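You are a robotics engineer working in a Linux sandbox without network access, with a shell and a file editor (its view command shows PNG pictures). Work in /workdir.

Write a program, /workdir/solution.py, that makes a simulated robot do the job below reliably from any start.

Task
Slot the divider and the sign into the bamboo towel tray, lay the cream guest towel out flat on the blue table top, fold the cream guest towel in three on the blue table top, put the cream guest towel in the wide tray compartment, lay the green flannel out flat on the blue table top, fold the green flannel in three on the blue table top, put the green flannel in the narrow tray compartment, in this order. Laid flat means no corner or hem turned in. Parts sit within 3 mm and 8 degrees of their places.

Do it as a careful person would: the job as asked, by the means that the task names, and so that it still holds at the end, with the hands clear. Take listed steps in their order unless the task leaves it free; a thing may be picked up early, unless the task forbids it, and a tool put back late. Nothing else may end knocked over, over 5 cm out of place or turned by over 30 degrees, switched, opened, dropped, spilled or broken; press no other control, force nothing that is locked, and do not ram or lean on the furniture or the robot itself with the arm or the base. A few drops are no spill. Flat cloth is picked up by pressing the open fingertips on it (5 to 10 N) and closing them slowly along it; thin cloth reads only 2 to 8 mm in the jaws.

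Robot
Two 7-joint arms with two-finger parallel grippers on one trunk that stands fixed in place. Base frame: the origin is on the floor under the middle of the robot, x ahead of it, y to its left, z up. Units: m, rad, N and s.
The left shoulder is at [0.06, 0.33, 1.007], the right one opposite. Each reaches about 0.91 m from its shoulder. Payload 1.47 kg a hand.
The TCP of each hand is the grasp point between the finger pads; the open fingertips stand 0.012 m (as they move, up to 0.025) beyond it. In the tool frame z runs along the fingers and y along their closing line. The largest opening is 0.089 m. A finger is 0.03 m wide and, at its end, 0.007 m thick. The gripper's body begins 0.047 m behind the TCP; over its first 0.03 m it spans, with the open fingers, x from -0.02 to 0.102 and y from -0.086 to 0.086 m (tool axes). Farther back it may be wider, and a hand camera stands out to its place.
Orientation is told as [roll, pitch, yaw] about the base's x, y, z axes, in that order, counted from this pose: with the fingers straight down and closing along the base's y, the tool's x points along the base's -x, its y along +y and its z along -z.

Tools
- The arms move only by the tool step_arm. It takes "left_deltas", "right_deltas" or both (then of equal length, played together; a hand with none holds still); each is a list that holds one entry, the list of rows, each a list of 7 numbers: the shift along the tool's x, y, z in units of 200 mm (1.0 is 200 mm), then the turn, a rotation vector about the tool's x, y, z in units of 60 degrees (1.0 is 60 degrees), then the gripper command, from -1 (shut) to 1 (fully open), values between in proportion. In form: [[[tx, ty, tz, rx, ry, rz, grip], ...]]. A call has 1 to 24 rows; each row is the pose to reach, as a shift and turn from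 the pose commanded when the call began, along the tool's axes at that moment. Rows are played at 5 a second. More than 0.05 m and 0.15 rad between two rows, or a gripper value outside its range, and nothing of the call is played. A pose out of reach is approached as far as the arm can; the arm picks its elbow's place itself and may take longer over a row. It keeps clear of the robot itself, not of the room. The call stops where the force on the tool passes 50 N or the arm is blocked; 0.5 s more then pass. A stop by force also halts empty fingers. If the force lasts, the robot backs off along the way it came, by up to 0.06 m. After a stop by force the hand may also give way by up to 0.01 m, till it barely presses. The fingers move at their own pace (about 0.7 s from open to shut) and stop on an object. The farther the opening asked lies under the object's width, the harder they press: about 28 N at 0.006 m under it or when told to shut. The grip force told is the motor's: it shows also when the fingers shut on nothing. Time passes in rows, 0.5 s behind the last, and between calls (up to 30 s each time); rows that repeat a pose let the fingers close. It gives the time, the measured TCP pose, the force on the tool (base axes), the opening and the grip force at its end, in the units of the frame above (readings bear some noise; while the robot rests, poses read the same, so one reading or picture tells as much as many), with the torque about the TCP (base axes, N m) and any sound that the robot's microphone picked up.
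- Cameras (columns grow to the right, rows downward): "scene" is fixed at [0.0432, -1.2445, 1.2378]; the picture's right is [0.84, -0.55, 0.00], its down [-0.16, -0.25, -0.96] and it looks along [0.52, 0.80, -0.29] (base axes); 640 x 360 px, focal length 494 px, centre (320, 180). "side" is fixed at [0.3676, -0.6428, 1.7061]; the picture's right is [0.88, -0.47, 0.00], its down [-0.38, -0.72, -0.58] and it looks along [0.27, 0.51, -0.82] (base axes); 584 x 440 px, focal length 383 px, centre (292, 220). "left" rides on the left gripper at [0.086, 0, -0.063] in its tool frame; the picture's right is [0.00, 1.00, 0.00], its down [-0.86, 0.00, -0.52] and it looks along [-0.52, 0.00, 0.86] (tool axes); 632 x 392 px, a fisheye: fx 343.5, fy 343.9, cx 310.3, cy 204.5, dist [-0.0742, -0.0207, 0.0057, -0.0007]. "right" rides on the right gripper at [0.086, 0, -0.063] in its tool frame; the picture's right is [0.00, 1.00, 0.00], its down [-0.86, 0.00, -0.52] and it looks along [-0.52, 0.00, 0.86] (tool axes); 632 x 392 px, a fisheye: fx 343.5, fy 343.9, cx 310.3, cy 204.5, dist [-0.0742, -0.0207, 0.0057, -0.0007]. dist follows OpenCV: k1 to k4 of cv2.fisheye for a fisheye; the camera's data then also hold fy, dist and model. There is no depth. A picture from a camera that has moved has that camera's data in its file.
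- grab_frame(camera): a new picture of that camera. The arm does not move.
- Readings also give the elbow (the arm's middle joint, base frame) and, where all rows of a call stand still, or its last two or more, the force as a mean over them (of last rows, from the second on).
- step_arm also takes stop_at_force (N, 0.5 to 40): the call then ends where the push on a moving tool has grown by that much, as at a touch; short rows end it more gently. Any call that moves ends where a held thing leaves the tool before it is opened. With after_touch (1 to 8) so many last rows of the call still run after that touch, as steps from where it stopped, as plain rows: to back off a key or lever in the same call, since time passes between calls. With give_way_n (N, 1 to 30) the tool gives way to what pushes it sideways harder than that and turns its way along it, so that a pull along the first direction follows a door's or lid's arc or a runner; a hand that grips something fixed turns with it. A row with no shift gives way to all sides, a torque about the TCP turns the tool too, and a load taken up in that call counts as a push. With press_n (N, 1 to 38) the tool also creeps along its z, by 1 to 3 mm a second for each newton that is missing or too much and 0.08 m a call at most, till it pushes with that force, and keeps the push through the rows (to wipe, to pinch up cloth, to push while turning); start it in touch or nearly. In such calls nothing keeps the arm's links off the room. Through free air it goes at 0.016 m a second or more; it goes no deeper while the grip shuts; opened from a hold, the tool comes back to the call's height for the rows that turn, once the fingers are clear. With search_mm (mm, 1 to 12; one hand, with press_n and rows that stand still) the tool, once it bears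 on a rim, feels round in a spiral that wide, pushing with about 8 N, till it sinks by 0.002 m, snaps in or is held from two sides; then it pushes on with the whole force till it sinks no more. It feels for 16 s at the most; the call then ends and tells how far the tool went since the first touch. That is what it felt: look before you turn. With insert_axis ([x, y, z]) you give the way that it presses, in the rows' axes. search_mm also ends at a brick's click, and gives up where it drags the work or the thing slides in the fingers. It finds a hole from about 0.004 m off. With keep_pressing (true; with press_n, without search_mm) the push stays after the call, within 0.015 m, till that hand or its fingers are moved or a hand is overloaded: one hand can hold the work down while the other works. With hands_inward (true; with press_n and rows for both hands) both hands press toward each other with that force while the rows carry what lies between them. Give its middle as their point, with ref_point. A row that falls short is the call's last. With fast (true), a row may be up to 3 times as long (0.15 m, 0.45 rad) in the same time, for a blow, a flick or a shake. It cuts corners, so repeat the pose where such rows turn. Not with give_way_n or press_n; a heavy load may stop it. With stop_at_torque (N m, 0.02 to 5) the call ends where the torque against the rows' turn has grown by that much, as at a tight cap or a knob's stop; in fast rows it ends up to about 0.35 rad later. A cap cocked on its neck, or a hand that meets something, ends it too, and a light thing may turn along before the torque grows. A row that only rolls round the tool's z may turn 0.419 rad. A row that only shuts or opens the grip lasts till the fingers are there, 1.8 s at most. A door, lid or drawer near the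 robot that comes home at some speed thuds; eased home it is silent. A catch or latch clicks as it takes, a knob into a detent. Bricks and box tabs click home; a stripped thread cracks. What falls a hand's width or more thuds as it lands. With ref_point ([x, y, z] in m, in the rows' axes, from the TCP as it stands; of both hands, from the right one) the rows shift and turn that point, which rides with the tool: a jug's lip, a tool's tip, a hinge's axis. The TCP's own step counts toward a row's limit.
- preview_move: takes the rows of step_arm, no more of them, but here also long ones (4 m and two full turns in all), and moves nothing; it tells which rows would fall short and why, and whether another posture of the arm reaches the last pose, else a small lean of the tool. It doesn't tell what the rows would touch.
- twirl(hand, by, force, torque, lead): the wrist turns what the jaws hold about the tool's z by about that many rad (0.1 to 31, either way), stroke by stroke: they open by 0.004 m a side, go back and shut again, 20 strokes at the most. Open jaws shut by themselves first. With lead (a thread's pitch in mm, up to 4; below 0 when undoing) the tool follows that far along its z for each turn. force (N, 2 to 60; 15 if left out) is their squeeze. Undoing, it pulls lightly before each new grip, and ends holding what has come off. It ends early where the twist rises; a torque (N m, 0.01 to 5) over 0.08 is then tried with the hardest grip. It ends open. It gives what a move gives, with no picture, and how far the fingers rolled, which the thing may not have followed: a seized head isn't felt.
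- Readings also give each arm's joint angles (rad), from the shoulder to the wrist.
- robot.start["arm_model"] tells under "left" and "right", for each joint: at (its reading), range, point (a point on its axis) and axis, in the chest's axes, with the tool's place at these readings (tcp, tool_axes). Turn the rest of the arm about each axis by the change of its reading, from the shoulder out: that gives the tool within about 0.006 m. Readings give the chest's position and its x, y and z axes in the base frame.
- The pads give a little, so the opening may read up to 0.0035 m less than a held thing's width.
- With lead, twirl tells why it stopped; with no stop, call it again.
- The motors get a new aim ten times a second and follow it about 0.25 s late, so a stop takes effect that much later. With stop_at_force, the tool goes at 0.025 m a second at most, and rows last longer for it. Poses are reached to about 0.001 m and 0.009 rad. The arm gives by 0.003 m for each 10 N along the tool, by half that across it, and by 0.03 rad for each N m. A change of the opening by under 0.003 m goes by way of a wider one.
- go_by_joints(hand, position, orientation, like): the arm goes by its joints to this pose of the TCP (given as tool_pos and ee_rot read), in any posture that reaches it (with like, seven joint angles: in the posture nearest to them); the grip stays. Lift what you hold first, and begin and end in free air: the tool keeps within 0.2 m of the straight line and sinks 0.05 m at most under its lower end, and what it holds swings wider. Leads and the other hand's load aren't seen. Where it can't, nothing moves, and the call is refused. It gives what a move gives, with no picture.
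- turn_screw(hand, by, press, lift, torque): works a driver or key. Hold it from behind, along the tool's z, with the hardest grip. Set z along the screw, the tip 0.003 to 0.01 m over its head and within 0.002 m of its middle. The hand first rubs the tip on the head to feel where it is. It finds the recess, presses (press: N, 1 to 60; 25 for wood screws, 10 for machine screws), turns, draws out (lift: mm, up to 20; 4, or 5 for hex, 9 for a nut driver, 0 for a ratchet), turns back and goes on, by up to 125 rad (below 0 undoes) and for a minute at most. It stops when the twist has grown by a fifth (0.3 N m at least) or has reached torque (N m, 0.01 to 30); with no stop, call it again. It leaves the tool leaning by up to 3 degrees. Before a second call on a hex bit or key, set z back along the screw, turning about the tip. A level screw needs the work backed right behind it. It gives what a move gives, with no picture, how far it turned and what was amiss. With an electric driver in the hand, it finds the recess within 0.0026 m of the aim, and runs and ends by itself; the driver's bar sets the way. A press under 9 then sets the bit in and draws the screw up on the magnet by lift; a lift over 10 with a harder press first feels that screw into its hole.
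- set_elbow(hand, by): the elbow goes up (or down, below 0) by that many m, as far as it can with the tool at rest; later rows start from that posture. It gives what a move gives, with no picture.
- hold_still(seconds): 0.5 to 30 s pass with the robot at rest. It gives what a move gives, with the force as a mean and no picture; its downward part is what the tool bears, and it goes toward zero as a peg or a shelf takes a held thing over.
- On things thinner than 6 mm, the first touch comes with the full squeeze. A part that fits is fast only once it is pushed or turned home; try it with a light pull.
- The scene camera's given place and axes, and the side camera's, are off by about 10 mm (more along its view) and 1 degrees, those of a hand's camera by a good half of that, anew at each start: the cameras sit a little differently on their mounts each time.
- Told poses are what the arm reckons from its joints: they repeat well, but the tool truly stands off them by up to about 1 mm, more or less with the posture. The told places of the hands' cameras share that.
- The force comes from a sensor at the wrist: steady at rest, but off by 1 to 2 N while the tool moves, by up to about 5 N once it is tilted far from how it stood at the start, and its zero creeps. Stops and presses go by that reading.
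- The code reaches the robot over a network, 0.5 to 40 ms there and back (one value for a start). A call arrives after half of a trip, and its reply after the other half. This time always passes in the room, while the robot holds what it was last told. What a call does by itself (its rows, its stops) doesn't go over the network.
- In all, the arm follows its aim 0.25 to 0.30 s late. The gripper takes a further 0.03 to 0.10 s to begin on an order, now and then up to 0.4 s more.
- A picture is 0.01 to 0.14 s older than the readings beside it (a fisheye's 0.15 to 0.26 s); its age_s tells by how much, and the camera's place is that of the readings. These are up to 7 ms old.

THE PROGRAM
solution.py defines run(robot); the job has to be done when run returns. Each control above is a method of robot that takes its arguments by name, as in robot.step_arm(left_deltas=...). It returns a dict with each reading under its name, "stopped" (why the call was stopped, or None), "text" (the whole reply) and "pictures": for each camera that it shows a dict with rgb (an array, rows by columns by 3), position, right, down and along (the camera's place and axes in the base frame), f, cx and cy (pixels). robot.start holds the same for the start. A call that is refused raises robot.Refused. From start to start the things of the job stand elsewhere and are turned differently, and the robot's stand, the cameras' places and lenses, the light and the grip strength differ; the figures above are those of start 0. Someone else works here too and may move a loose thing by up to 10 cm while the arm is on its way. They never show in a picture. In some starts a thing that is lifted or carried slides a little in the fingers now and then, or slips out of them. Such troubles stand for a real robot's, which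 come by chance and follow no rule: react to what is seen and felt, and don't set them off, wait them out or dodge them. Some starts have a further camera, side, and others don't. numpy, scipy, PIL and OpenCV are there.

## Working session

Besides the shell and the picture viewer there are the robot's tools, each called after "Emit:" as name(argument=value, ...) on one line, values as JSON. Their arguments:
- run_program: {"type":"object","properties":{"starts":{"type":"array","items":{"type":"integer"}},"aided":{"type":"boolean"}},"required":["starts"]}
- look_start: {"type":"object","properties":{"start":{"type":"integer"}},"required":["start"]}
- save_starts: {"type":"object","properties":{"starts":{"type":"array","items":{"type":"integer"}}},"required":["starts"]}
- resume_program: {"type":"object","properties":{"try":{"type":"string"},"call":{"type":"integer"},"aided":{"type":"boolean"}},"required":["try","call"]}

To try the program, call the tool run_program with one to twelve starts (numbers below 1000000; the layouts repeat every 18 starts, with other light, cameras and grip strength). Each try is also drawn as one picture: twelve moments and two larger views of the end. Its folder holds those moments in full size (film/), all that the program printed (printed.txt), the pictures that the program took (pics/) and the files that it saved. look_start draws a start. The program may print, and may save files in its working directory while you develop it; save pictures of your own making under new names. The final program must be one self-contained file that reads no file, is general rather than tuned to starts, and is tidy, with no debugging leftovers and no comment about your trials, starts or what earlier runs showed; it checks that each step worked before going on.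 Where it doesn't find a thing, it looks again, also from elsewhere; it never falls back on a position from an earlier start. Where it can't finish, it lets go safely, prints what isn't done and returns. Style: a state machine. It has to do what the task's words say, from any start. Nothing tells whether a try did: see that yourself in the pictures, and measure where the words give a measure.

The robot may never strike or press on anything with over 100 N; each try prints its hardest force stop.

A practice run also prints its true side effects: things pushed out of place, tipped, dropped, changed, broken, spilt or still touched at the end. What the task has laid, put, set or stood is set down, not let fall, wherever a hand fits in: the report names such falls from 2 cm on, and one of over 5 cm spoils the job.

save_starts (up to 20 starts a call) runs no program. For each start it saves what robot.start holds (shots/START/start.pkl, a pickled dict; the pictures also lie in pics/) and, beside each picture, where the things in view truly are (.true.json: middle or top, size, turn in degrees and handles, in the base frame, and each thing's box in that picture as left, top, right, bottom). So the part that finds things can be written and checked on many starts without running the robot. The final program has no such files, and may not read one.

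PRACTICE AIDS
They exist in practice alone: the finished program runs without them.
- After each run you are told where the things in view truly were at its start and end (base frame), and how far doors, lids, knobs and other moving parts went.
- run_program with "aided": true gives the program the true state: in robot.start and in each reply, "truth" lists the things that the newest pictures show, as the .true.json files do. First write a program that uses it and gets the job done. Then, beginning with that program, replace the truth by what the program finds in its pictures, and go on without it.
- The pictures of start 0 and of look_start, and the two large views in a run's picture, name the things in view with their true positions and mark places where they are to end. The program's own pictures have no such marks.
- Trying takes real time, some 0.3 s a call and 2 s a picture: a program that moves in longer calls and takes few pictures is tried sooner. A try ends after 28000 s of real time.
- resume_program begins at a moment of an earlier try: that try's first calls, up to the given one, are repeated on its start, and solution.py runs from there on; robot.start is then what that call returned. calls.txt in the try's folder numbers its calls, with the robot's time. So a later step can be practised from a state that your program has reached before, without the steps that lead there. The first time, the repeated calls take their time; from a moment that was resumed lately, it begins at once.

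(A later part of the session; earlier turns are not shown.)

```bash
cd /workdir && cat src/a_geom.py src/dbg.py src/b_things.py src/c_vision.py
```

```text
"""Assembles the towel tray, then flattens, folds and stows the two cloths, by the hands' cameras and by touch."""
import enum
import itertools
import math
from collections import Counter
from contextlib import suppress
from dataclasses import dataclass

import cv2
import numpy as np
from numpy.linalg import inv, norm
from scipy import ndimage, optimize
from scipy.spatial.transform import Rotation

PI = math.pi
HANDS = ("left", "right")
SIDE = {"left": 1, "right": -1}
OTHER = {"left": "right", "right": "left"}
MAX_OPENING = 0.089
TABLE_Z = 0.74


class Setback(Exception):
    """A step did not work; the job goes on from a new look."""


class ShortFall(Setback):
    """A hand did not get as far as it was sent."""


# ---------------------------------------------------------------- geometry

def vec(*values):
    return np.array(values, float)


def unit(v):
    return np.asarray(v, float) / (norm(v, axis=-1, keepdims=True) + 1e-12)


def heading(v):
    return math.atan2(v[1], v[0])


def along(angle):
    return vec(math.cos(angle), math.sin(angle))


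def left_of(v):
    return np.stack([-v[..., 1], v[..., 0]], -1)


def wrap(angle, period=2 * PI):
    return (angle + period / 2) % period - period / 2


def nearest(angle, target, period=PI):
    return target + wrap(angle - target, period)


def at_height(xy, z):
    return np.concatenate([xy, np.full(np.shape(xy)[:-1] + (1,), z)], -1)


def frame(shift=(0, 0, 0), spin=(0, 0, 0), about=(0, 0, 0)):
    """A rigid motion: a turn by a rotation vector about a point, then a shift."""
    matrix = np.eye(4)
    matrix[:3, :3] = cv2.Rodrigues(vec(*spin))[0]
    matrix[:3, 3] = vec(*shift) + about - matrix[:3, :3] @ about
    return matrix


def on_table(x, y, yaw):
    return frame((x, y, TABLE_Z), (0, 0, yaw))


def moved(matrix, points):
    return np.asarray(points, float) @ matrix[:3, :3].T + matrix[:3, 3]


def grid(low, high, cell):
    return np.dstack(np.meshgrid(*(np.arange(low[i], high[i], cell) for i in (0, 1)), indexing="ij"))


def attitude(roll, pitch, yaw):
    return Rotation.from_euler("xyz", [roll, pitch, yaw]).as_matrix() @ np.diag([-1.0, 1.0, -1.0])


class Pose:
    """A hand's place: TCP position, yaw of the wrist, lean of the fingers (toward x and y) and the opening."""

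    def __init__(self, p, yaw, lean=(0, 0), opening=MAX_OPENING):
        self.p, self.yaw, self.lean, self.opening = vec(*p), float(yaw), vec(*lean), opening

    @staticmethod
    def of(matrix, near_yaw, opening):
        lean = unit(matrix[:2, 2]) * math.acos(np.clip(-matrix[2, 2], -1, 1))
        upright = frame(spin=(-lean[1], lean[0], 0)) @ matrix
        return Pose(matrix[:3, 3], nearest(heading(-upright[:2, 0]), near_yaw, 2 * PI), lean, opening)

    @property
    def matrix(self):
        matrix = frame(self.p, (self.lean[1], -self.lean[0], 0))
        matrix[:3, :3] = matrix[:3, :3] @ attitude(0, 0, self.yaw)
        return matrix

    @property
    def pointing(self):
        return self.matrix[:3, 2]

    def but(self, yaw=None, lean=None, opening=None, z=None, shift=(0, 0, 0)):
        pose = Pose(self.p + shift, self.yaw if yaw is None else yaw,
                    self.lean if lean is None else lean, self.opening if opening is None else opening)
        if z is not None:
            pose.p[2] = z
        return pose

    def back(self, distance):
        return self.but(shift=-distance * self.pointing)

    def toward(self, other, s):
        return Pose(self.p + s * (other.p - self.p), self.yaw + s * (other.yaw - self.yaw),
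                    self.lean + s * (other.lean - self.lean), other.opening)


SHOULDER = {"left": vec(0.06, 0.33, 1.007), "right": vec(0.06, -0.33, 1.007)}
WRIST_BACK, WRIST_ASIDE, ARM_LENGTH = 0.247, 0.076, 0.634
CAMERA_PLACE = vec(0.086, 0, -0.063)
CLEAR_SIGHT = 0.36


def overreach(hand, pose):
    """By how much the pose lies beyond the arm's reach (below 0: within it)."""
    pointing = pose.pointing
    wrist = pose.p - WRIST_BACK * pointing - SHOULDER[hand]
    axial = wrist @ pointing
    return math.hypot(axial, norm(wrist - axial * pointing) - WRIST_ASIDE) - ARM_LENGTH


def leaning(hand, pose):
    """The pose, with the fingers leant away from the shoulder as far as it takes to reach it."""
    away = unit((pose.p - SHOULDER[hand])[:2])
    for angle in np.arange(0, 1.2, 0.02):
        leant = pose.but(lean=pose.lean + angle * away)
        if overreach(hand, leant) <= 0:
            break
    return leant


def extra_lean(hand, pose):
    return norm(leaning(hand, pose).lean - pose.lean)


def mid_yaw(hand, p):
    """The yaw in the middle of the wrist's range at this place: the camera is on the far side."""
    return heading(p[:2] - SHOULDER[hand][:2]) + SIDE[hand] * (PI - 0.5)


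def wrist_free(hand, pose):
    """The pose, turned back if need be from the end of the wrist's range."""
    middle = mid_yaw(hand, pose.p)
    return pose.but(yaw=np.clip(pose.yaw, middle - 2.7, middle + 2.7))


def clearance(poses):
    """The gap between the two hands and forearms, each taken as a chain of balls."""
    chains = []
    for hand, pose in poses.items():
        balls = moved(leaning(hand, pose).matrix, [CAMERA_PLACE, (0, 0.03, -0.07), (0, -0.03, -0.07), (0, 0, -0.16), (0, 0, -WRIST_BACK)])
        to_elbow = along(heading(SHOULDER[hand] - balls[-1]) - 0.35 * SIDE[hand])
        chains.append(np.r_[balls, [balls[-1] + (*(back * to_elbow), up) for back, up in ((0.076, 0), (0.15, 0.03), (0.23, 0.06))]])
    radii = vec(0.03, 0.04, 0.04, 0.045, 0.055, 0.055, 0.05, 0.05)
    return (norm(chains[0][:, None] - chains[1], axis=-1) - radii - radii[:, None]).min()


def hand_pose(hand, matrix, opening):
    return Pose.of(matrix, mid_yaw(hand, matrix[:3, 3]), opening)


def viewpoint(hand, eye, target):
    """The pose that shows the target clear of the fingers, from as near to the given eye as the arm reaches."""
    eye = vec(max(eye[0], 0.36), *eye[1:])
    while True:
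        sight = unit(target - eye)
        lean = unit(sight[:2]) * min(0.75, math.acos(-sight[2])) + (CLEAR_SIGHT, 0)
        pose = Pose((0, 0, 0), SIDE[hand] * PI, lean)
        pose = pose.but(shift=eye - moved(pose.matrix, CAMERA_PLACE))
        if overreach(hand, pose) <= -0.01:
            return pose
        eye[:2] += 0.02 * unit((SHOULDER[hand] + (0.3, 0, 0) - eye)[:2])


import time as _time, json as _json, pickle as _pickle  #DBG
_T0 = _time.time()  #DBG
def _r(x):  #DBG
    if isinstance(x, (np.ndarray, float, np.floating)): return np.round(np.asarray(x, float), 4).tolist()  #DBG
    return [_r(v) for v in x] if isinstance(x, (list, tuple)) else x  #DBG
def log(*a):  #DBG
    with open("log.txt", "a") as f: print("[%5.0f]" % (_time.time() - _T0), *[_r(x) for x in a], file=f)  #DBG
def st(b, tag, hands=HANDS):  #DBG
    log(tag, "t=%.1f" % b.last["time"], (b.last["stopped"] or "")[:70], *[(h[0], b.last[h + "_tool_pos"], b.last[h + "_wrist_force"], b.opening(h)) for h in hands], {k: v for k, v in b.last.items() if not k.startswith(("left_", "right_", "chest", "stopped")) and "joints allow" not in k and k not in ("stopped", "text", "time", "truth", "pictures")} or "")  #DBG
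TRUTH = {}; SHOTS = []  #DBG
def truth(name): return next((t for n, t in TRUTH.items() if name in n), None)  #DBG
LIMIT = 1e9; ONCE = False; OBS = []  #DBG
def keep(job):  #DBG
    s = job.scene  #DBG
    if s.table is not None and s.tray is not None: _json.dump(dict(mounts={h: c.mount.tolist() for h, c in job.body.cameras.items()}, blue={h: c.blue.tolist() for h, c in job.body.cameras.items()}, low=s.table.low.tolist(), high=s.table.high.tolist(), leaflet=s.table.leaflet.tolist(), tray=s.tray.tolist(), shots=SHOTS, obs=OBS), open("keep.json", "w"))  #DBG
def plan_view(pictures, low, high, cell=0.00125):  #DBG
    cells = grid(low, high, cell); tot = 0; wt = 1e-6  #DBG
    for p in pictures:  #DBG
        uv = p.project(at_height(cells, 0.745)); w = (sample(p.clear, uv) + 1e-4) * np.exp(-np.minimum(norm(cells - p.place[:2, 3], axis=-1), 0.5) / 0.02) * 1e14  #DBG
        tot = tot + w[..., None] * sample(p.rgb, uv) * (vec(105, 120, 135) / np.median(p.rgb[p.mask("table")], 0)); wt = wt + w  #DBG
    return np.ascontiguousarray(np.clip(tot / wt[..., None], 0, 255).astype(np.uint8)[::-1, ::-1, ::-1])  #DBG
def show(f, grips=None):  #DBG
    s = f.shape; low, high = s.centre - (0.24, 0.3), s.centre + (0.24, 0.3); px = lambda p: tuple(int(v) for v in ((high - p[:2]) / 0.00125)[::-1])  #DBG
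    if grips is None:  #DBG
        t = truth(f.cloth.name); im = f._im = plan_view(s.pictures, low, high)  #DBG
        OBS.append(dict(name=f.cloth.colour, shot=len(SHOTS), truth=t, time=f.body.last["time"]))  #DBG
        for tip in s.tips:  #DBG
            q = tip.point - 0.02 * unit(tip.sides.sum(0)); cv2.putText(im, "%d" % (100 * tip.merit), (px(q)[0] - 8, px(q)[1] + 5), 0, 0.45, (0, 255, 255), 1, 16)  #DBG
        for k, c in zip(t["own_corners"] if t else [], [(0, 0, 255), (0, 160, 0), (255, 0, 0), (255, 0, 255)]): cv2.circle(im, px(vec(*k)), 4, c, 2)  #DBG
        cv2.putText(im, "%.2f / %s" % (s.cover, t and t["lies_open"]), (330, 16), 0, 0.55, (255, 255, 255), 1, 16)  #DBG
        log("OBS", len(OBS), s.cover, s.centre, t and (t["lies_open"], t["top_z"], t["own_corners"]))  #DBG
    else:  #DBG
        im = f._im  #DBG
        for h, g in grips.items():  #DBG
            for y in (-.5, .5): cv2.line(im, *[px(moved(g.matrix, (x, y * g.opening, 0.025))) for x in (-.01, .01)], (0, 0, 0) if h == "left" else (0, 90, 200), 2)  #DBG
    cv2.imwrite("o%02d.jpg" % len(OBS), im)  #DBG
def peek(f, hand, tag):  #DBG
    if TRUTH:  #DBG
        t = truth(f.cloth.name); log("peek", tag, f.body.aim[hand].p, t["own_corners"], t["centre"])  #DBG
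UNTIL = None  #DBG
def snap(b): b.robot.grab_frame(camera="scene")  #DBG
# ---------------------------------------------------------------- the things

@dataclass(eq=False)
class Part:
    """A part of the tray. Its frame stands in the middle of its foot."""
    name: str
    boxes: np.ndarray
    turns: list     # motions that leave it as it is
    rests: tuple    # the turns with which it can rest on a table
    seat: tuple     # its place in the tray's frame
    hover: tuple    # where it is held, from the mouth of its seat, for the camera to see both well
    grips: tuple    # for the left hand: the usual one, and those for when it has fallen
    offer: Pose     # the grip by which one hand takes it from the other

    @property
    def corners(self):
        return np.array([c for box in self.boxes for c in itertools.product(*box.T)])

    @property
    def middle(self):
        return self.corners.mean(0)

    @property
    def length(self):
        return np.ptp(self.corners, axis=0).max()


@dataclass(eq=False)
class Cloth:
    name: str
    colour: str
    length: float
    width: float
    bay: tuple      # the sides of its compartment, along the tray's y


TRAY = np.array([[(-0.168, -0.162, 0), (0.168, 0.162, 0.04)], [(0.16, 0.0355, 0), (0.196, 0.0745, 0.04)]])
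TRAY_FLOOR, TRAY_RIM, TRAY_HALF_INSIDE = 0.006, 0.04, 0.16
LEAFLET = np.array([(x, y, z) for x, z in ((-0.012, 0), (0.09, 0.275), (0.21, 0)) for y in np.linspace(-0.225, 0.225, 7)])

DIVIDER = Part("divider", np.array([[(-0.1595, -0.007, 0), (0.1595, 0.007, 0.044)]]),
               [frame(spin=spin, about=(0, 0, 0.022)) for spin in PI * np.eye(4, 3, -1)],
               rests=((0, 0, 0), (PI / 2, 0, 0)), seat=(0, -0.026, TRAY_FLOOR), hover=(0, 0, 0.09),
               grips=(Pose((0, 0, 0.04), PI, opening=0.05), Pose((0.035, 0.0205, 0.022), PI, (0, -PI / 2), 0.07)),
               offer=Pose((-0.12, 0, 0.035), PI, opening=0.045))
SIGN = Part("sign", np.array([[(-0.008, -0.012, 0), (0.008, 0.012, 0.04)], [(-0.003, -0.04, 0.04), (0.003, 0.04, 0.08)]]),
            [frame(), frame(spin=(0, 0, PI))],
            rests=((0, 0, 0), (0, 1.695, 0), (0.96, 0, 0)), seat=(0.1805, 0.055, TRAY_FLOOR), hover=(-0.025, 0, 0.016),
            grips=(Pose((0, 0, 0.066), PI, (0.45, 0)), Pose((0.0195, 0, 0.016), PI, (-PI / 2, 0), 0.042),
                   *(Pose((0, 0.024, 0.068), yaw, (0, -0.6), 0.04) for yaw in (PI / 2, -PI / 2))),
            offer=Pose((0, 0, 0.066), PI, (0.45, 0)))
TOWEL = Cloth("cream guest towel", "cream", 0.418, 0.279, (-0.019, 0.154))
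FLANNEL = Cloth("green flannel", "green", 0.267, 0.267, (-0.154, -0.033))


# ---------------------------------------------------------------- seeing

# Tests on warmth (red over blue), greenness and brightness: logarithms, counted from those of the table top.
COLOURS = {
    "table": lambda w, g, l: (abs(w + 0.1 * np.minimum(l, -0.1)) < 0.08) & (abs(g) < 0.05) & (l > -1.1),
    "bamboo": lambda w, g, l: (w > 0.6) & (g > 0.03),
    "dark": lambda w, g, l: (((w > 0.3) & (g < 0.05 * w - 0.025) & (l < w - 0.45)) | (g < 0.217 * w - 0.035 * l - 0.168) & (w > 0.7)
                             | ((w < -0.02) & (g < 0.05) & (l < -0.45))),
    "cream": lambda w, g, l: (w + 0.25 * np.maximum(l, 0) > 0.19) & (w < 0.58) & (abs(g - 0.03) < 0.06) & (l > -0.8),
    "green": lambda w, g, l: (g > 0.11) & (w < 0.42),
}


def tones(rgb):
    red, green, blue = np.moveaxis(np.log(cv2.GaussianBlur(rgb.astype(np.float32), (0, 0), 0.9) + 4), -1, 0)
    return np.stack([red - blue, green - (red + blue) / 2, (red + green + blue) / 3])


def disc(radius):
    return cv2.getStructuringElement(cv2.MORPH_ELLIPSE, (2 * radius + 1,) * 2)


def opened(mask, radius):
    return cv2.morphologyEx(mask.astype(np.uint8), cv2.MORPH_OPEN, disc(radius))


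def closed(mask, radius):
    return cv2.morphologyEx(mask.astype(np.uint8), cv2.MORPH_CLOSE, disc(radius))


def contours(mask):
    """The outlines of a mask's patches as (column, row), the largest first."""
    found = cv2.findContours(mask.astype(np.uint8), cv2.RETR_EXTERNAL, cv2.CHAIN_APPROX_NONE)[0]
    return [c[:, 0] for c in sorted(found, key=cv2.contourArea, reverse=True)]


def sample(image, pixels):
    pixels = pixels.astype(np.float32)
    return cv2.remap(image.astype(np.float32), pixels[..., 0], pixels[..., 1], cv2.INTER_LINEAR)


class Camera:
    """What is learnt of a hand's camera: its shift and turn on its mount, and how it shows the table top."""

    def __init__(self):
        self.mount = np.eye(4)
        self.blue = None


class Picture:
    def __init__(self, data, camera):
        self.rgb, self.camera = np.asarray(data["rgb"]), camera
        self.told = frame(data["position"])
        self.told[:3, :3] = Rotation.from_matrix(np.transpose([data["right"], data["down"], data["along"]])).as_matrix()
        self.focal, self.centre = vec(data["f"], data.get("fy", data["f"])), vec(data["cx"], data["cy"])
        self.angles = np.linspace(0, 1.5, 1501)
        fisheye = data.get("model") == "fisheye"
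        self.radii = self.angles * np.polyval([*data["dist"][::-1], 1], self.angles ** 2) if fisheye else np.tan(self.angles)
        self.clear = np.zeros(self.rgb.shape[:2], np.uint8)
        cv2.circle(self.clear, self.centre.astype(int), int(0.96 * data["f"]), 1, -1)
        tone = tones(self.rgb)
        if camera.blue is None:
            lit = tone[:, self.rgb.max(-1) > 60]
            camera.blue = np.median(lit[:, lit[0] < np.percentile(lit[0], 10) + 0.06], axis=1)
        self.tone = tone - camera.blue[:, None, None]
        table = COLOURS["table"](*self.tone)
        if table.mean() > 0.05:
            self.tone[2] -= np.median(self.tone[2][table])

    @property
    def place(self):
        return self.told @ self.camera.mount

    def project(self, points):
        q = moved(inv(self.place), points)
        aside = np.hypot(q[..., 0], q[..., 1]) + 1e-12
        radius = np.interp(np.arctan2(aside, q[..., 2]), self.angles, self.radii)
        return q[..., :2] * (radius / aside)[..., None] * self.focal + self.centre

    def sights(self, pixels):
        """The directions that pixels look in, in the camera's axes."""
        q = (pixels - self.centre) / self.focal
        angle = np.interp(norm(q, axis=-1, keepdims=True), self.radii, self.angles)
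        return np.concatenate([unit(q) * np.sin(angle), np.cos(angle)], -1)

    def hide(self, points):
        cv2.fillConvexPoly(self.clear, cv2.convexHull(self.project(points).astype(np.int32)), 0)

    def hide_fingers(self, tool, opening):
        tip = np.interp(opening, (0.04, 0.07, MAX_OPENING), (0.028, 0.023, 0.016))
        for side in (1, -1):
            self.hide(moved(tool, [(x, side * (opening / 2 + y), z) for z, thick in ((tip, 0.01), (tip - 0.055, 0.026))
                                   for x in (-0.018, 0.018) for y in (-0.002, thick)]))

    def keep_to(self, table):
        """Leaves out the leaflet and all that lies beyond the table's edges."""
        corners = np.array([table.low, (table.low[0], table.high[1]), table.high, (table.high[0], table.low[1])])
        edge = np.linspace(corners, np.roll(corners, -1, 0), 30, axis=1).reshape(-1, 2)
        self.clear &= cv2.fillPoly(0 * self.clear, [self.project(at_height(edge, TABLE_Z)).astype(np.int32)], 1)
        self.hide(moved(table.leaflet, LEAFLET))

    def mask(self, colour):
        mask = COLOURS[colour](*self.tone)
        if colour == "dark":
            # The sign's face can shine like the table top; amid bamboo, all that is not cloth belongs to a part.
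            bamboo = self.mask("bamboo")
            holes = ndimage.binary_fill_holes(bamboo) & ~bamboo
            mask |= holes & ~ndimage.binary_propagation(opened(self.mask("cream") | self.mask("green"), 8), mask=holes)
        return mask & (self.clear > 0)

    def edge_rays(self, colour, against):
        """Rays (origin, direction) through the points where patches of one colour end against the others."""
        beyond = sum(self.mask(other) for other in against)
        steps = np.arange(-4, 4.1, 0.5)
        pixels = [np.zeros((0, 2))]
        for contour in contours(opened(closed(self.mask(colour), 3), 1)):
            if len(contour) < 30:
                continue
            line = ndimage.gaussian_filter1d(contour.astype(float), 1.5, axis=0, mode="wrap")
            out = left_of(unit(np.roll(line, -2, 0) - np.roll(line, 2, 0)))
            across = line[:, None] + out[:, None] * steps[:, None]
            colours = sample(self.rgb, across)
            change, shade = np.gradient(colours, axis=1), unit(colours[:, -1:])
            slope = norm(change - 0.75 * shade * (change * shade).sum(-1, keepdims=True), axis=2)
            slope *= abs(steps - steps[(slope * np.exp(-steps ** 2 / 8)).argmax(1), None]) < 1.6
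            weight = np.maximum(slope - 0.6 * slope.max(1, keepdims=True), 1e-9)
            shift = weight @ steps / weight.sum(1)
            good = (sample(beyond, across)[:, -1] > 0.5) & (sample(self.clear, across).min(1) > 0.99)
            pixels.append((line + out * shift[:, None])[good])
        sights = self.sights(np.concatenate(pixels)) @ self.place[:3, :3].T
        return np.stack([np.broadcast_to(self.place[:3, 3], sights.shape), sights], 1)


def calibrate(pictures):
    """Finds how the cameras sit on their mounts, so that the rays to features shared by pictures meet."""
    features = []
    for picture in pictures:
        grey = cv2.cvtColor(picture.rgb, cv2.COLOR_RGB2GRAY)
        keys, codes = cv2.SIFT_create(1500, contrastThreshold=0.02).detectAndCompute(grey, cv2.erode(picture.clear, disc(16)))
        features.append((picture.sights(np.array([k.pt for k in keys]) - 0.25), unit(np.sqrt(codes))))
    pairs, sights = [], []
    for i, j in itertools.combinations(range(len(pictures)), 2):
        unlike = 1 - features[i][1] @ features[j][1].T
        rows = np.arange(len(unlike))
        best, second = np.argpartition(unlike, 1, axis=1)[:, :2].T
        sure = (unlike[rows, best] < 0.56 * unlike[rows, second]) & (unlike.argmin(0)[best] == rows)
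        pairs += [(i, j)] * sure.sum()
        sights += list(zip(features[i][0][sure], features[j][0][best[sure]]))
    pairs, sights = np.array(pairs), np.array(sights)
    cameras = list(dict.fromkeys(picture.camera for picture in pictures))

    def misses(x):
        for camera, (shift, spin) in zip(cameras, x.reshape(-1, 2, 3)):
            camera.mount = frame(0.012 * shift, 0.02 * spin)
        places = np.array([picture.place for picture in pictures])[pairs]
        rays = np.einsum("nkij,nkj->nki", places[..., :3, :3], sights)
        normals = np.cross(places[:, 1:, :3, 3] - places[:, :1, :3, 3], rays)
        return pictures[0].focal[0] * (normals[:, 0] * rays[:, 1]).sum(1) / (norm(normals, axis=(1, 2)) + 1e-9)

    x = np.zeros(6 * len(cameras))
    for gate, spread in ((15, 3), (4, 1), (1.5, 0.3)):
        near = abs(misses(x)) < gate
        x = optimize.least_squares(lambda x: np.r_[misses(x)[near] / spread, x], x, loss="cauchy").x
    misses(x)
    log("mounts", near.sum(), x.reshape(-1, 2, 3) * vec(12, 20)[:, None])  #DBG


def shown(pictures, colour, points, grow=0):
    """For each point of a grid: the share of the pictures that see it which show this colour, and their number."""
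    hits = seen = 0
    for picture in pictures:
        pixels = picture.project(points)
        clear = sample(picture.clear, pixels) > 0.99
        hits = hits + clear * sample(cv2.dilate(picture.mask(colour).astype(np.uint8), disc(grow)), pixels)
        seen = seen + clear
    return hits / np.maximum(seen, 1), seen


def gaps(boxes, place, rays):
    """How far each ray passes outside a body made of boxes; below 0 it goes through."""
    directions = rays[:, 1] @ place[:3, :3]
    normals = unit(np.cross(directions[:, None], np.eye(3)))
    offsets = np.einsum("nij,nj->ni", normals, moved(inv(place), rays[:, 0]))
    centres, halves = boxes.mean(1).T, (boxes[:, 1] - boxes[:, 0]).T / 2
    return (abs(offsets[..., None] - normals @ centres) - abs(normals) @ halves).max(1).min(1)


def fit_outline(boxes, guess, rays, leeway, spreads=(0.01, 0.003, 0.001)):
    """Moves a body until the rays graze it. leeway: how far it may be off, along and about x, y and z.

    Gives its place and the share of the rays that agree with it; those through it count less, as print has edges too."""
    if len(rays) < 80:
        return guess, 0.0
    rays = rays[::1 + len(rays) // 300]
    axes, middle = np.diag(leeway)[:, np.flatnonzero(leeway)], moved(guess, boxes.mean((0, 1)))

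    def place(x):
        return frame(*np.split(axes @ x, 2), about=middle) @ guess

    def misses(x, spread):
        gap = gaps(boxes, place(x), rays) / spread
        return np.r_[np.sign(gap) * np.sqrt(np.log1p(gap ** 2) * 60 / len(rays)), x]

    x = np.zeros(axes.shape[1])
    for spread in spreads:
        x = optimize.least_squares(misses, x, args=(spread,), ftol=1e-4, max_nfev=25).x
    gap = gaps(boxes, place(x), rays)
    return place(x), np.sum(abs(gap) < 0.002) / np.where(gap < -0.002, 0.4, 1).sum()


class Table:
    """The table top as a set of pictures shows it: its bounds, and where the leaflet's front stands."""
    CELL = 0.005

    def __init__(self, pictures):
        cells = grid((0.1, -1.4), (1.4, 1.4), self.CELL)
        patches = contours(opened(shown(pictures, "table", at_height(cells, TABLE_Z))[0] >= 0.5, 3))
        edge = [cells[c[:, 1], c[:, 0]] for c in patches if cv2.contourArea(c) * self.CELL ** 2 > 0.08]
        if not edge:
            raise Setback("the blue table top is not in sight")
        self.low, self.high = np.percentile(np.concatenate(edge), (4, 96), axis=0)
        self.middle = (self.low + self.high) / 2
        self.cells = grid(self.low, self.high, self.CELL)
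        self.leaflet = None

    def find_leaflet(self, pictures):
        bare = shown(pictures, "table", at_height(self.cells, TABLE_Z))[0]
        paper = shown(pictures, "cream", at_height(self.cells, TABLE_Z))[0]
        around = grid((-0.25, -0.25), (0.251, 0.251), self.CELL)
        best = 0
        for yaw in np.arange(-0.3, 0.301, 0.02):
            deep, wide = around @ along(yaw), abs(around @ left_of(along(yaw)))
            sheet = (abs(deep - 0.015) < 0.015) & (wide < 0.21)
            before = (abs(deep) < 0.03) & (wide < 0.25) & ~sheet
            score = cv2.filter2D(paper - bare, -1, sheet / sheet.sum()) + cv2.filter2D(bare, -1, before / before.sum())
            if score.max() > best:
                best = score.max()
                self.leaflet = on_table(*self.cells.reshape(-1, 2)[score.argmax()], yaw)
        log("table", self.low, self.high, "leaflet", self.leaflet[:2, 3] - self.middle, heading(self.leaflet[:2, 0]), best)  #DBG

    def patches(self, mask):
        return [self.cells[c[:, 1], c[:, 0]].astype(np.float32) for c in contours(mask)]

    def find_tray(self, pictures):
        share, _ = shown(pictures, "bamboo", at_height(self.cells, TABLE_Z + TRAY_RIM), grow=2)
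        patches = self.patches(closed(share > 0.6, 4))
        if not patches:
            return None
        centre, _, angle = cv2.minAreaRect(patches[0])
        return fit_tray(pictures, on_table(*centre, wrap(math.radians(angle), PI / 2)), 0.04)

    def spot_part(self, part, pictures, fitted):
        """Roughly where a part is. fitted: the places of the parts that are not looked for."""
        dark = False
        for height in (0.008, 0.025, 0.042, 0.062):
            share, seen = shown(pictures, "dark", at_height(self.cells, TABLE_Z + height), grow=2)
            dark = dark | ((share > 0.7) & (share * seen > 1.5))
        for other, place in fitted.items():
            local = moved(inv(place), at_height(self.cells, TABLE_Z))[..., :2]
            dark &= (abs(local) > other.corners.max(0)[:2] + 0.015).any(-1)
        for patch in self.patches(closed(dark, 1)):
            centre, size, _ = cv2.minAreaRect(patch)
            if 0.5 < max(size) / part.length < 1.7:
                return vec(*centre)
        return None


def fit_tray(pictures, guess, doubt):
    rays = np.concatenate([picture.edge_rays("bamboo", ["table"]) for picture in pictures])
    rays = rays[abs(gaps(TRAY, guess, rays)) < doubt]
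    place, agreement = fit_outline(TRAY, guess, rays, vec(doubt, doubt, 0.003, 0, 0, 3 * doubt), (doubt / 2, 0.002, 0.0007))
    log("tray", place[:2, 3], heading(place[:2, 0]), len(rays), agreement)  #DBG
    return place if agreement > 0.5 else None


def part_rays(part, pictures, guess, doubt, fitted):
    rays = np.concatenate([picture.edge_rays("dark", ["table", "bamboo", "green"]) for picture in pictures])
    rays = rays[gaps(part.boxes, guess, rays) < doubt]
    for other, place in fitted.items():
        rays = rays[gaps(other.boxes, place, rays) > 0.004]
    return rays


def fit_part(part, pictures, spot, floor, fitted):
    """The place of a part near a spot, or None. Its ways of resting on the floor there are likelier than any other."""
    rays = part_rays(part, pictures, frame(vec(*spot, TABLE_Z + 0.03) - part.middle), 0.55 * part.length, fitted)
    guesses = []
    for spin, yaw in itertools.product(part.rests, np.arange(8) * PI / 4):
        turned = frame(spin=(0, 0, yaw)) @ frame(spin=spin) @ frame(-part.middle)
        guesses.append(frame((*spot, floor - moved(turned, part.corners)[:, 2].min())) @ turned)
    level, free = vec(0.1, 0.1, 0, 0, 0, 1), vec(0.1, 0.1, 0.1, 1, 1, 1)
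    few = rays[::1 + len(rays) // 200]
    rough = sorted((fit_outline(part.boxes, guess, few, level, (0.02, 0.003)) for guess in guesses), key=lambda fit: -fit[1])
    resting = max((fit_outline(part.boxes, place, rays, level, (0.002, 0.001)) for place, _ in rough[:6:2]), key=lambda fit: fit[1])
    propped = max((fit_outline(part.boxes, place, few, free) for place, _ in rough[:18:2]), key=lambda fit: fit[1])
    place, agreement = resting if resting[1] > propped[1] - 0.12 else propped
    log("part", part.name, spot, len(rays), resting[1], propped[1], moved(place, part.middle), place[:3, 2], heading(place[:2, 0]))  #DBG
    return max((place @ turn for turn in part.turns), key=lambda p: p[2, 2]) if agreement > 0.5 and len(rays) > 200 else None
```

```bash
cd /workdir && cat src/d_shape.py src/e_body.py
```

```text
@dataclass(eq=False)
class Tip:
    """A point of a cloth's outline, the directions of its two sides, and how likely it is one of the cloth's corners."""
    index: int
    point: np.ndarray
    sides: np.ndarray
    merit: float
    on_diagonal: bool = False


class Shape:
    """A cloth as it lies, seen from above."""
    CELL = 0.001

    def __init__(self, cloth, pictures, patch, z):
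        self.cloth, self.pictures = cloth, pictures
        cells = grid(patch.min(0) - 0.03, patch.max(0) + 0.03, self.CELL)
        contour = contours(opened(closed(shown(pictures, cloth.colour, at_height(cells, z))[0] > 0.6, 2), 2))[0]
        line = ndimage.gaussian_filter1d(cells[contour[:, 1], contour[:, 0]], 1.5, axis=0, mode="wrap")
        run = np.r_[0, np.cumsum(norm(np.diff(line, axis=0), axis=1))]
        self.outline = np.stack([np.interp(np.arange(0, run[-1], self.CELL), run, v) for v in line.T], -1)
        moments = cv2.moments(self.outline.astype(np.float32))
        self.area, self.centre = moments["m00"], vec(moments["m10"], moments["m01"]) / moments["m00"]
        self.cover = self.area / (cloth.length * cloth.width)
        ahead, behind = (np.roll(self.outline, k, 0) - self.outline for k in (-16, 16))
        angle = np.arctan2((left_of(ahead) * behind).sum(1), (ahead * behind).sum(1)) % (2 * PI)
        sharp = (angle == ndimage.minimum_filter1d(angle, 33, mode="wrap")) & (angle < 2.5)
        self.tips = [self.tip(i) for i in np.flatnonzero(sharp)]
        self.mark_diagonal()

    def stretch(self, first, last):
        return self.outline[np.arange(first, last, np.sign(last - first)) % len(self.outline)]

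    def thickness(self, first, last):
        """The height of the cloth's edge along a stretch, from how it shifts between the pictures."""
        points = self.stretch(first, last)
        out = -left_of(unit(points[-1] - points[0])) * np.sign(last - first)
        across = at_height(points[::3, None] + out * np.arange(-0.012, 0.02, 0.001)[:, None], TABLE_Z)
        slants, shifts = [], []
        for picture in self.pictures:
            pixels, eye = picture.project(across), picture.place[:3, 3]
            if sample(picture.clear, pixels).min() > 0.99:
                slants.append((points.mean(0) - eye[:2]) @ out / (eye[2] - TABLE_Z))
                shifts.append(0.001 * np.median(sample(picture.mask(self.cloth.colour), pixels).sum(1)))
        if len(slants) < 2:
            return 0.006
        slants = slants - np.mean(slants)
        return (slants @ shifts + 0.03 * 0.006) / (slants @ slants + 0.03)

    def tip(self, i):
        point = self.outline[i]
        stretches = [self.stretch(i + 6 * k, i + 32 * k) for k in (1, -1)]
        sides = unit([s[-8:].mean(0) - s[:8].mean(0) for s in stretches])
        normals = left_of(sides)
        apex = np.linalg.lstsq(normals, [n @ s.mean(0) for n, s in zip(normals, stretches)], rcond=None)[0]
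        angle, blunt = math.acos(sides[0] @ sides[1]), norm(apex - point)
        thick = max(self.thickness(i + 6 * k, i + 32 * k) for k in (1, -1))
        merit = math.exp(-((angle - PI / 2) / 0.6) ** 2 - min(blunt, 0.012) / 0.008 - max(0, thick - 0.004) / 0.004)
        tip = Tip(i, apex if blunt < 0.006 else point, sides, merit)
        tip.info = (angle, blunt, thick)  #DBG
        return tip

    def mark_diagonal(self):
        """Two tips that lie farther apart than a hem is long are opposite corners."""
        ends = max(itertools.combinations(self.tips, 2), key=lambda tips: norm(tips[0].point - tips[1].point), default=None)
        if ends and norm(ends[0].point - ends[1].point) > self.cloth.length + 0.02:
            for tip in ends:
                tip.merit, tip.on_diagonal = tip.merit + 0.03, True

    def straight_between(self, a, b):
        """Whether the outline runs straight from one tip to the other."""
        first, last = sorted((a.index, b.index))
        normal = left_of(unit(b.point - a.point))
        return any(abs((way - a.point) @ normal).max() < 0.025
                   for way in (self.stretch(first, last), self.stretch(last, first + len(self.outline))))

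    def quadrangle(self):
        """The four-sided figure along the outline's sides, as corners[near or far][right or left]."""
        yaw = wrap(math.radians(cv2.minAreaRect(self.outline.astype(np.float32))[2]), PI / 2)
        axes = np.array([along(yaw), left_of(along(yaw))])
        local = self.outline @ axes.T
        share = (local - local.min(0)) / np.ptp(local, axis=0)
        tangent = unit(np.roll(local, -6, 0) - np.roll(local, 6, 0))

        def side(axis, end):
            on = (abs(share[:, 1 - axis] - 0.5) < 0.4) & ((share[:, axis] > 0.5) == end) & (abs(tangent[:, axis]) < 0.5)
            if on.sum() < 5:
                return np.eye(2)[axis], local[:, axis].mean()
            slope, offset = np.polyfit(local[on, 1 - axis], local[on, axis], 1)
            return np.roll((1, -slope), axis), offset

        return np.array([[np.linalg.solve(*zip(side(0, i), side(1, j))) for j in (0, 1)] for i in (0, 1)]) @ axes

    def is_rectangle(self, deep, wide, slack, bite):
        """Whether it is about so deep and wide, lies square to the robot, and lacks no more than a bite at any corner."""
        corners = self.quadrangle()
        depths, widths = corners[1] - corners[0], corners[:, 1] - corners[:, 0]
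        missing = norm(self.outline[:, None, None] - corners, axis=-1).min(0)
        log("rect", norm(depths, axis=1), norm(widths, axis=1), heading(depths.sum(0)), missing.ravel(), self.cover)  #DBG
        return (abs(norm(depths, axis=1) - deep).max() < slack and abs(norm(widths, axis=1) - wide).max() < slack
                and abs(heading(depths.sum(0))) < 0.3 and missing.max() < bite)


def find_cloth(cloth, table, pictures, z=TABLE_Z + 0.003):
    patches = table.patches(opened(shown(pictures, cloth.colour, at_height(table.cells, z))[0] > 0.6, 1))
    return Shape(cloth, pictures, patches[0], z) if patches and cv2.contourArea(patches[0]) > 0.004 else None


# ---------------------------------------------------------------- moving

REST = {hand: Pose((0.45, 0.33 * side, 1.02), 3.0 * side) for hand, side in SIDE.items()}


class Body:
    """The two arms and their cameras."""
    ELBOW_OUT = [-1.67, 0.88, 2.09, 2.13, -0.73, 1.56, 0.5]

    def __init__(self, robot):
        self.robot, self.last = robot, robot.start
        self.cameras = {hand: Camera() for hand in HANDS}
        self.aim = {hand: self.measured(hand, min(MAX_OPENING, self.opening(hand))) for hand in HANDS}

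    def measured(self, hand, opening):
        matrix = frame(self.last[hand + "_tool_pos"])
        matrix[:3, :3] = attitude(*self.last[hand + "_ee_rot"])
        return Pose.of(matrix, mid_yaw(hand, matrix[:3, 3]) + SIDE[hand] * self.last[hand + "_joint angles"][6], opening)

    def opening(self, hand):
        return self.last[hand + "_opening"]

    def holds(self, hand):
        return self.aim[hand].opening == 0 and self.opening(hand) > 0.001

    def play(self, paths, **options):
        """Plays rows of poses. Tells whether a touch that was asked for ended them."""
        for first in range(0, len(next(iter(paths.values()))), 24):
            pieces = {hand: path[first:first + 24] for hand, path in paths.items()}
            rows = {hand + "_deltas": [[self.row(hand, pose) for pose in piece]] for hand, piece in pieces.items()}
            self.last = self.robot.step_arm(**rows, **options)
            stopped = self.last["stopped"]
            led = stopped or "press_n" in options or any("out of reach" in key for key in self.last)
            if (stopped and "changed by as" not in stopped) or any("out of reach" in key for key in self.last): st(self, "!", paths); log("  q", [self.last[h + "_joint angles"] for h in paths], [(p[-1].p, p[-1].yaw, p[-1].lean) for p in pieces.values()])  #DBG
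            for hand, piece in pieces.items():
                now = self.measured(hand, piece[-1].opening)
                self.aim[hand] = now if led else piece[-1]
            if stopped:
                if "stop_at_force" in options and "left the tool" not in stopped:
                    return True
                raise Setback(stopped)
            if "press_n" not in options and any(norm(self.aim[h].p - piece[-1].p) > 0.012 for h, piece in pieces.items()):
                raise ShortFall("a pose was out of reach")
        return False

    def row(self, hand, pose):
        change = inv(self.aim[hand].matrix) @ pose.matrix
        spin = Rotation.from_matrix(change[:3, :3]).as_rotvec()
        return np.r_[change[:3, 3] / 0.2, spin / (PI / 3), np.clip(2 * pose.opening / MAX_OPENING - 1, -1, 1)].tolist()

    def move(self, *goals, step=0.045, spin=0.14, hold=0, **options):
        """Takes the hands together through goals, each a pose by hand, leaning them where their reach needs it."""
        now, paths = dict(self.aim), {hand: [] for hand in goals[0]}
        for goal in goals:
            goal = {hand: leaning(hand, pose) for hand, pose in goal.items()}
            count = max(max(norm(pose.p - now[hand].p) / step,
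                            (abs(pose.yaw - now[hand].yaw) + norm(pose.lean - now[hand].lean)) / spin)
                        for hand, pose in goal.items())
            for hand, pose in goal.items():
                paths[hand] += [now[hand].toward(pose, s) for s in np.linspace(0, 1, int(count) + 2)[1:]]
            now.update(goal)
        if step > 0.05:
            options["fast"] = True
        return self.play({hand: path + path[-1:] * hold for hand, path in paths.items()}, **options)

    def hurry(self, *goals, hold=0):
        self.move(*goals, step=0.08, spin=0.33, hold=hold)

    def go(self, hand, *poses, **options):
        return self.move(*({hand: pose} for pose in poses), **options)

    def grip(self, hands, opening):
        self.move({hand: self.aim[hand].but(opening=opening) for hand in hands})

    def swing(self, hand, pose):
        """Goes to a pose by the joints, into a posture that leaves room for the other arm."""
        angles = Rotation.from_matrix(pose.matrix[:3, :3] @ attitude(0, 0, 0)).as_euler("xyz")
        self.last = self.robot.go_by_joints(hand=hand, position=pose.p.tolist(), orientation=angles.tolist(), like=self.ELBOW_OUT)
        self.aim[hand] = self.measured(hand, self.aim[hand].opening)

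    def take_posture(self, hands=HANDS):
        for hand in sorted(hands, key=lambda h: -SIDE[h] * self.aim[h].p[1]):
            self.swing(hand, REST[hand])

    def unwind(self, always=False):
        """Takes that posture again if an arm has wound itself far out of it."""
        joints = {hand: self.last[hand + "_joint angles"] for hand in HANDS}
        log("posture", *joints.values())  #DBG
        wound = [hand for hand, q in joints.items() if always or max(q[1], 0) * math.sin(q[2]) < 0.3 or np.abs(q[:5:2]).max() > 2.75]
        if wound:
            log("unwind", [self.last[h + "_joint angles"] for h in wound])  #DBG
            with suppress(ShortFall):
                self.hurry(REST)
            self.take_posture(wound)

    def let_go(self):
        """Sets down whatever the hands hold, opens them and lifts them clear."""
        self.aim = {hand: self.measured(hand, self.aim[hand].opening) for hand in HANDS}
        holding = [hand for hand in HANDS if self.holds(hand)]
        try:
            if holding:
                self.move({h: self.aim[h].but(z=min(self.aim[h].p[2], TABLE_Z + 0.12)) for h in holding})
                self.move({h: self.aim[h].but(z=TABLE_Z + 0.035) for h in holding}, step=0.004, stop_at_force=4)
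        except Setback as trouble:
            print("While setting down:", trouble)
        self.move({h: self.aim[h].but(opening=min(MAX_OPENING, self.opening(h) + 0.025)) for h in HANDS})
        self.move({h: self.aim[h].but(z=max(self.aim[h].p[2], TABLE_Z + 0.16)) for h in HANDS})

    def look(self, hand):
        reply = self.robot.grab_frame(camera=hand)
        TRUTH.update({t["name"]: t for t in reply.get("truth", [])}); SHOTS.append((hand, self.opening(hand)))  #DBG
        picture = Picture(reply["pictures"][hand], self.cameras[hand])
        log("drift", hand, self.measured(hand, 0).p - self.aim[hand].p, self.measured(hand, 0).yaw - self.aim[hand].yaw, self.measured(hand, 0).lean - self.aim[hand].lean, picture.told[:3, 3] - moved(self.measured(hand, 0).matrix, CAMERA_PLACE))  #DBG
        self.aim[hand] = self.measured(hand, self.aim[hand].opening)
        picture.hide_fingers(self.aim[hand].matrix, self.opening(hand))
        return picture


def aside(hand, busy_y):
    """Where a hand waits while the other works as far over as busy_y."""
    return Pose((0.4, SIDE[hand] * np.clip(SIDE[hand] * busy_y + 0.38, 0.35, 0.75), 1.04), SIDE[hand] * PI)


class Scene:
    """What the robot knows of the table, and its ways of looking at it."""
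    HAND_CORNERS = np.array([(0, 0, 0.025), (0.105, 0.03, -0.047), (0.105, -0.03, -0.047), (0, 0.075, -0.047), (0, -0.075, -0.047)])

    def __init__(self, body):
        self.body = body
        self.table = self.tray = None
        self.fitted = []
        self.waiting = None     # the shape of a cloth that waits at the table's left end

    def look(self, hand):
        picture = self.body.look(hand)
        if self.table:
            picture.keep_to(self.table)
        return picture

    def look_from(self, poses):
        with suppress(ShortFall):
            self.body.hurry(poses, hold=2)
        return [self.look(hand) for hand in poses]

    def look_around(self, spot, deep=0.11, wide=0.18, height=0.4):
        """Four pictures of a spot, two by each hand."""
        pictures = []
        for x in (-deep, deep):
            offsets = {hand: vec(x, SIDE[hand] * wide) for hand in HANDS}
            pictures += self.look_from({
                hand: viewpoint(hand, at_height(spot + offset, TABLE_Z + height), at_height(spot + offset / 2, TABLE_Z))
                for hand, offset in offsets.items()})
        self.body.unwind()
        return pictures

    def look_all_over(self, variant=0):
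        return self.look_around(self.table.middle - (0.1, 0), 0.18, 0.3 + 0.12 * variant, 0.52 - 0.07 * variant)

    def survey(self):
        def both(x, y, z, yaw, lean, middle=0.0):
            return self.look_from({hand: Pose((x, middle + side * y, z), side * yaw, (lean[0], side * lean[1]))
                                   for hand, side in SIDE.items()})

        self.table = None
        pictures = both(0.42, 0.33, 1.2, PI, (0.65, 0))
        rough = Table(pictures)
        x, middle = 0.31 + rough.low[0] / 2, 0.6 * rough.middle[1]
        pictures += both(x, 0.22, 1.05, 1.45 * PI, (0.45, 0.15), middle)
        pictures += both(x + 0.12, 0.22, 1.02, PI, (0.9, -0.1), middle)
        pictures += both(x, 0.2, 1.05, 0.55 * PI, (0.4, -0.6), middle)
        pictures += both(x + 0.05, 0.25, 1.05, 0.5, (0, -0.2), middle)
        pictures += both(x, 0.3, 1.08, PI, (0.5, 0), middle)
        self.body.unwind()
        calibrate(pictures)
        table = Table(pictures)
        table.find_leaflet(pictures)
        for picture in pictures:
            picture.keep_to(table)
        self.table = table
        self.find_tray(pictures)
        return pictures

    def find_tray(self, pictures):
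        for variant in range(3):
            tray = self.table.find_tray(pictures if variant == 0 else self.look_all_over(variant - 1))
            if tray is not None:
                self.tray = on_table(*tray[:2, 3], heading(tray[:2, 0]))
                return
        raise Setback("the tray is not in sight")

    def tray_in(self, picture):
        """The tray's place as one picture shows it, or None."""
        fits = (fit_tray([picture], self.tray, doubt) for doubt in (0.012, 0.04, 0.13))
        return next((fit for fit in fits if fit is not None), None)

    def hand_at_tray(self):
        return min(HANDS, key=lambda hand: norm(self.tray[:3, 3] - SHOULDER[hand]))

    def others(self, part):
        return {other: self.tray @ frame(other.seat) for other in self.fitted if other is not part}

    def leaflet_front(self, y):
        """The x that things between these two y must stay before."""
        place = self.table.leaflet
        ends = moved(place, [(0, -0.22, 0), (0, 0.22, 0)])
        return np.interp(y, ends[:, 1], ends[:, 0]).min()

    def near_leaflet(self, pose):
        x, y, z = moved(inv(self.table.leaflet) @ pose.matrix, self.HAND_CORNERS).T
        return ((x > 0.3 * z - 0.012) & (abs(y) < 0.23)).any()

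    def room(self):
        """The free stretch of the table along y, from the tray to its left."""
        tray_side = moved(self.tray, [(x, TRAY[0, 1, 1], 0) for x in TRAY[0, :, 0]])[:, 1].max()
        return tray_side + 0.035, (self.waiting.outline[:, 1].min() if self.waiting else self.table.high[1]) - 0.04

    def centred(self, width):
        """The y, as near to the robot's middle as there is room, for something so wide."""
        low, high = self.room()
        return max(low + width / 2, min(0, high - width / 2))

    def to_wood(self, xy):
        """How far a point is from the tray's walls and the divider."""
        x, y = moved(inv(self.tray), at_height(xy, TABLE_Z)).T[:2]
        to_wall = abs(np.maximum(abs(x), abs(y)) - TRAY_HALF_INSIDE)
        return np.where(self.over_tray(xy, 0) & (DIVIDER in self.fitted), np.minimum(to_wall, abs(y - DIVIDER.seat[1])), to_wall)

    def over_tray(self, xy, margin):
        return (abs(moved(inv(self.tray), at_height(xy, TABLE_Z))[..., :2]) < TRAY[:, 1, :2].max(0) + margin).all(-1)
```

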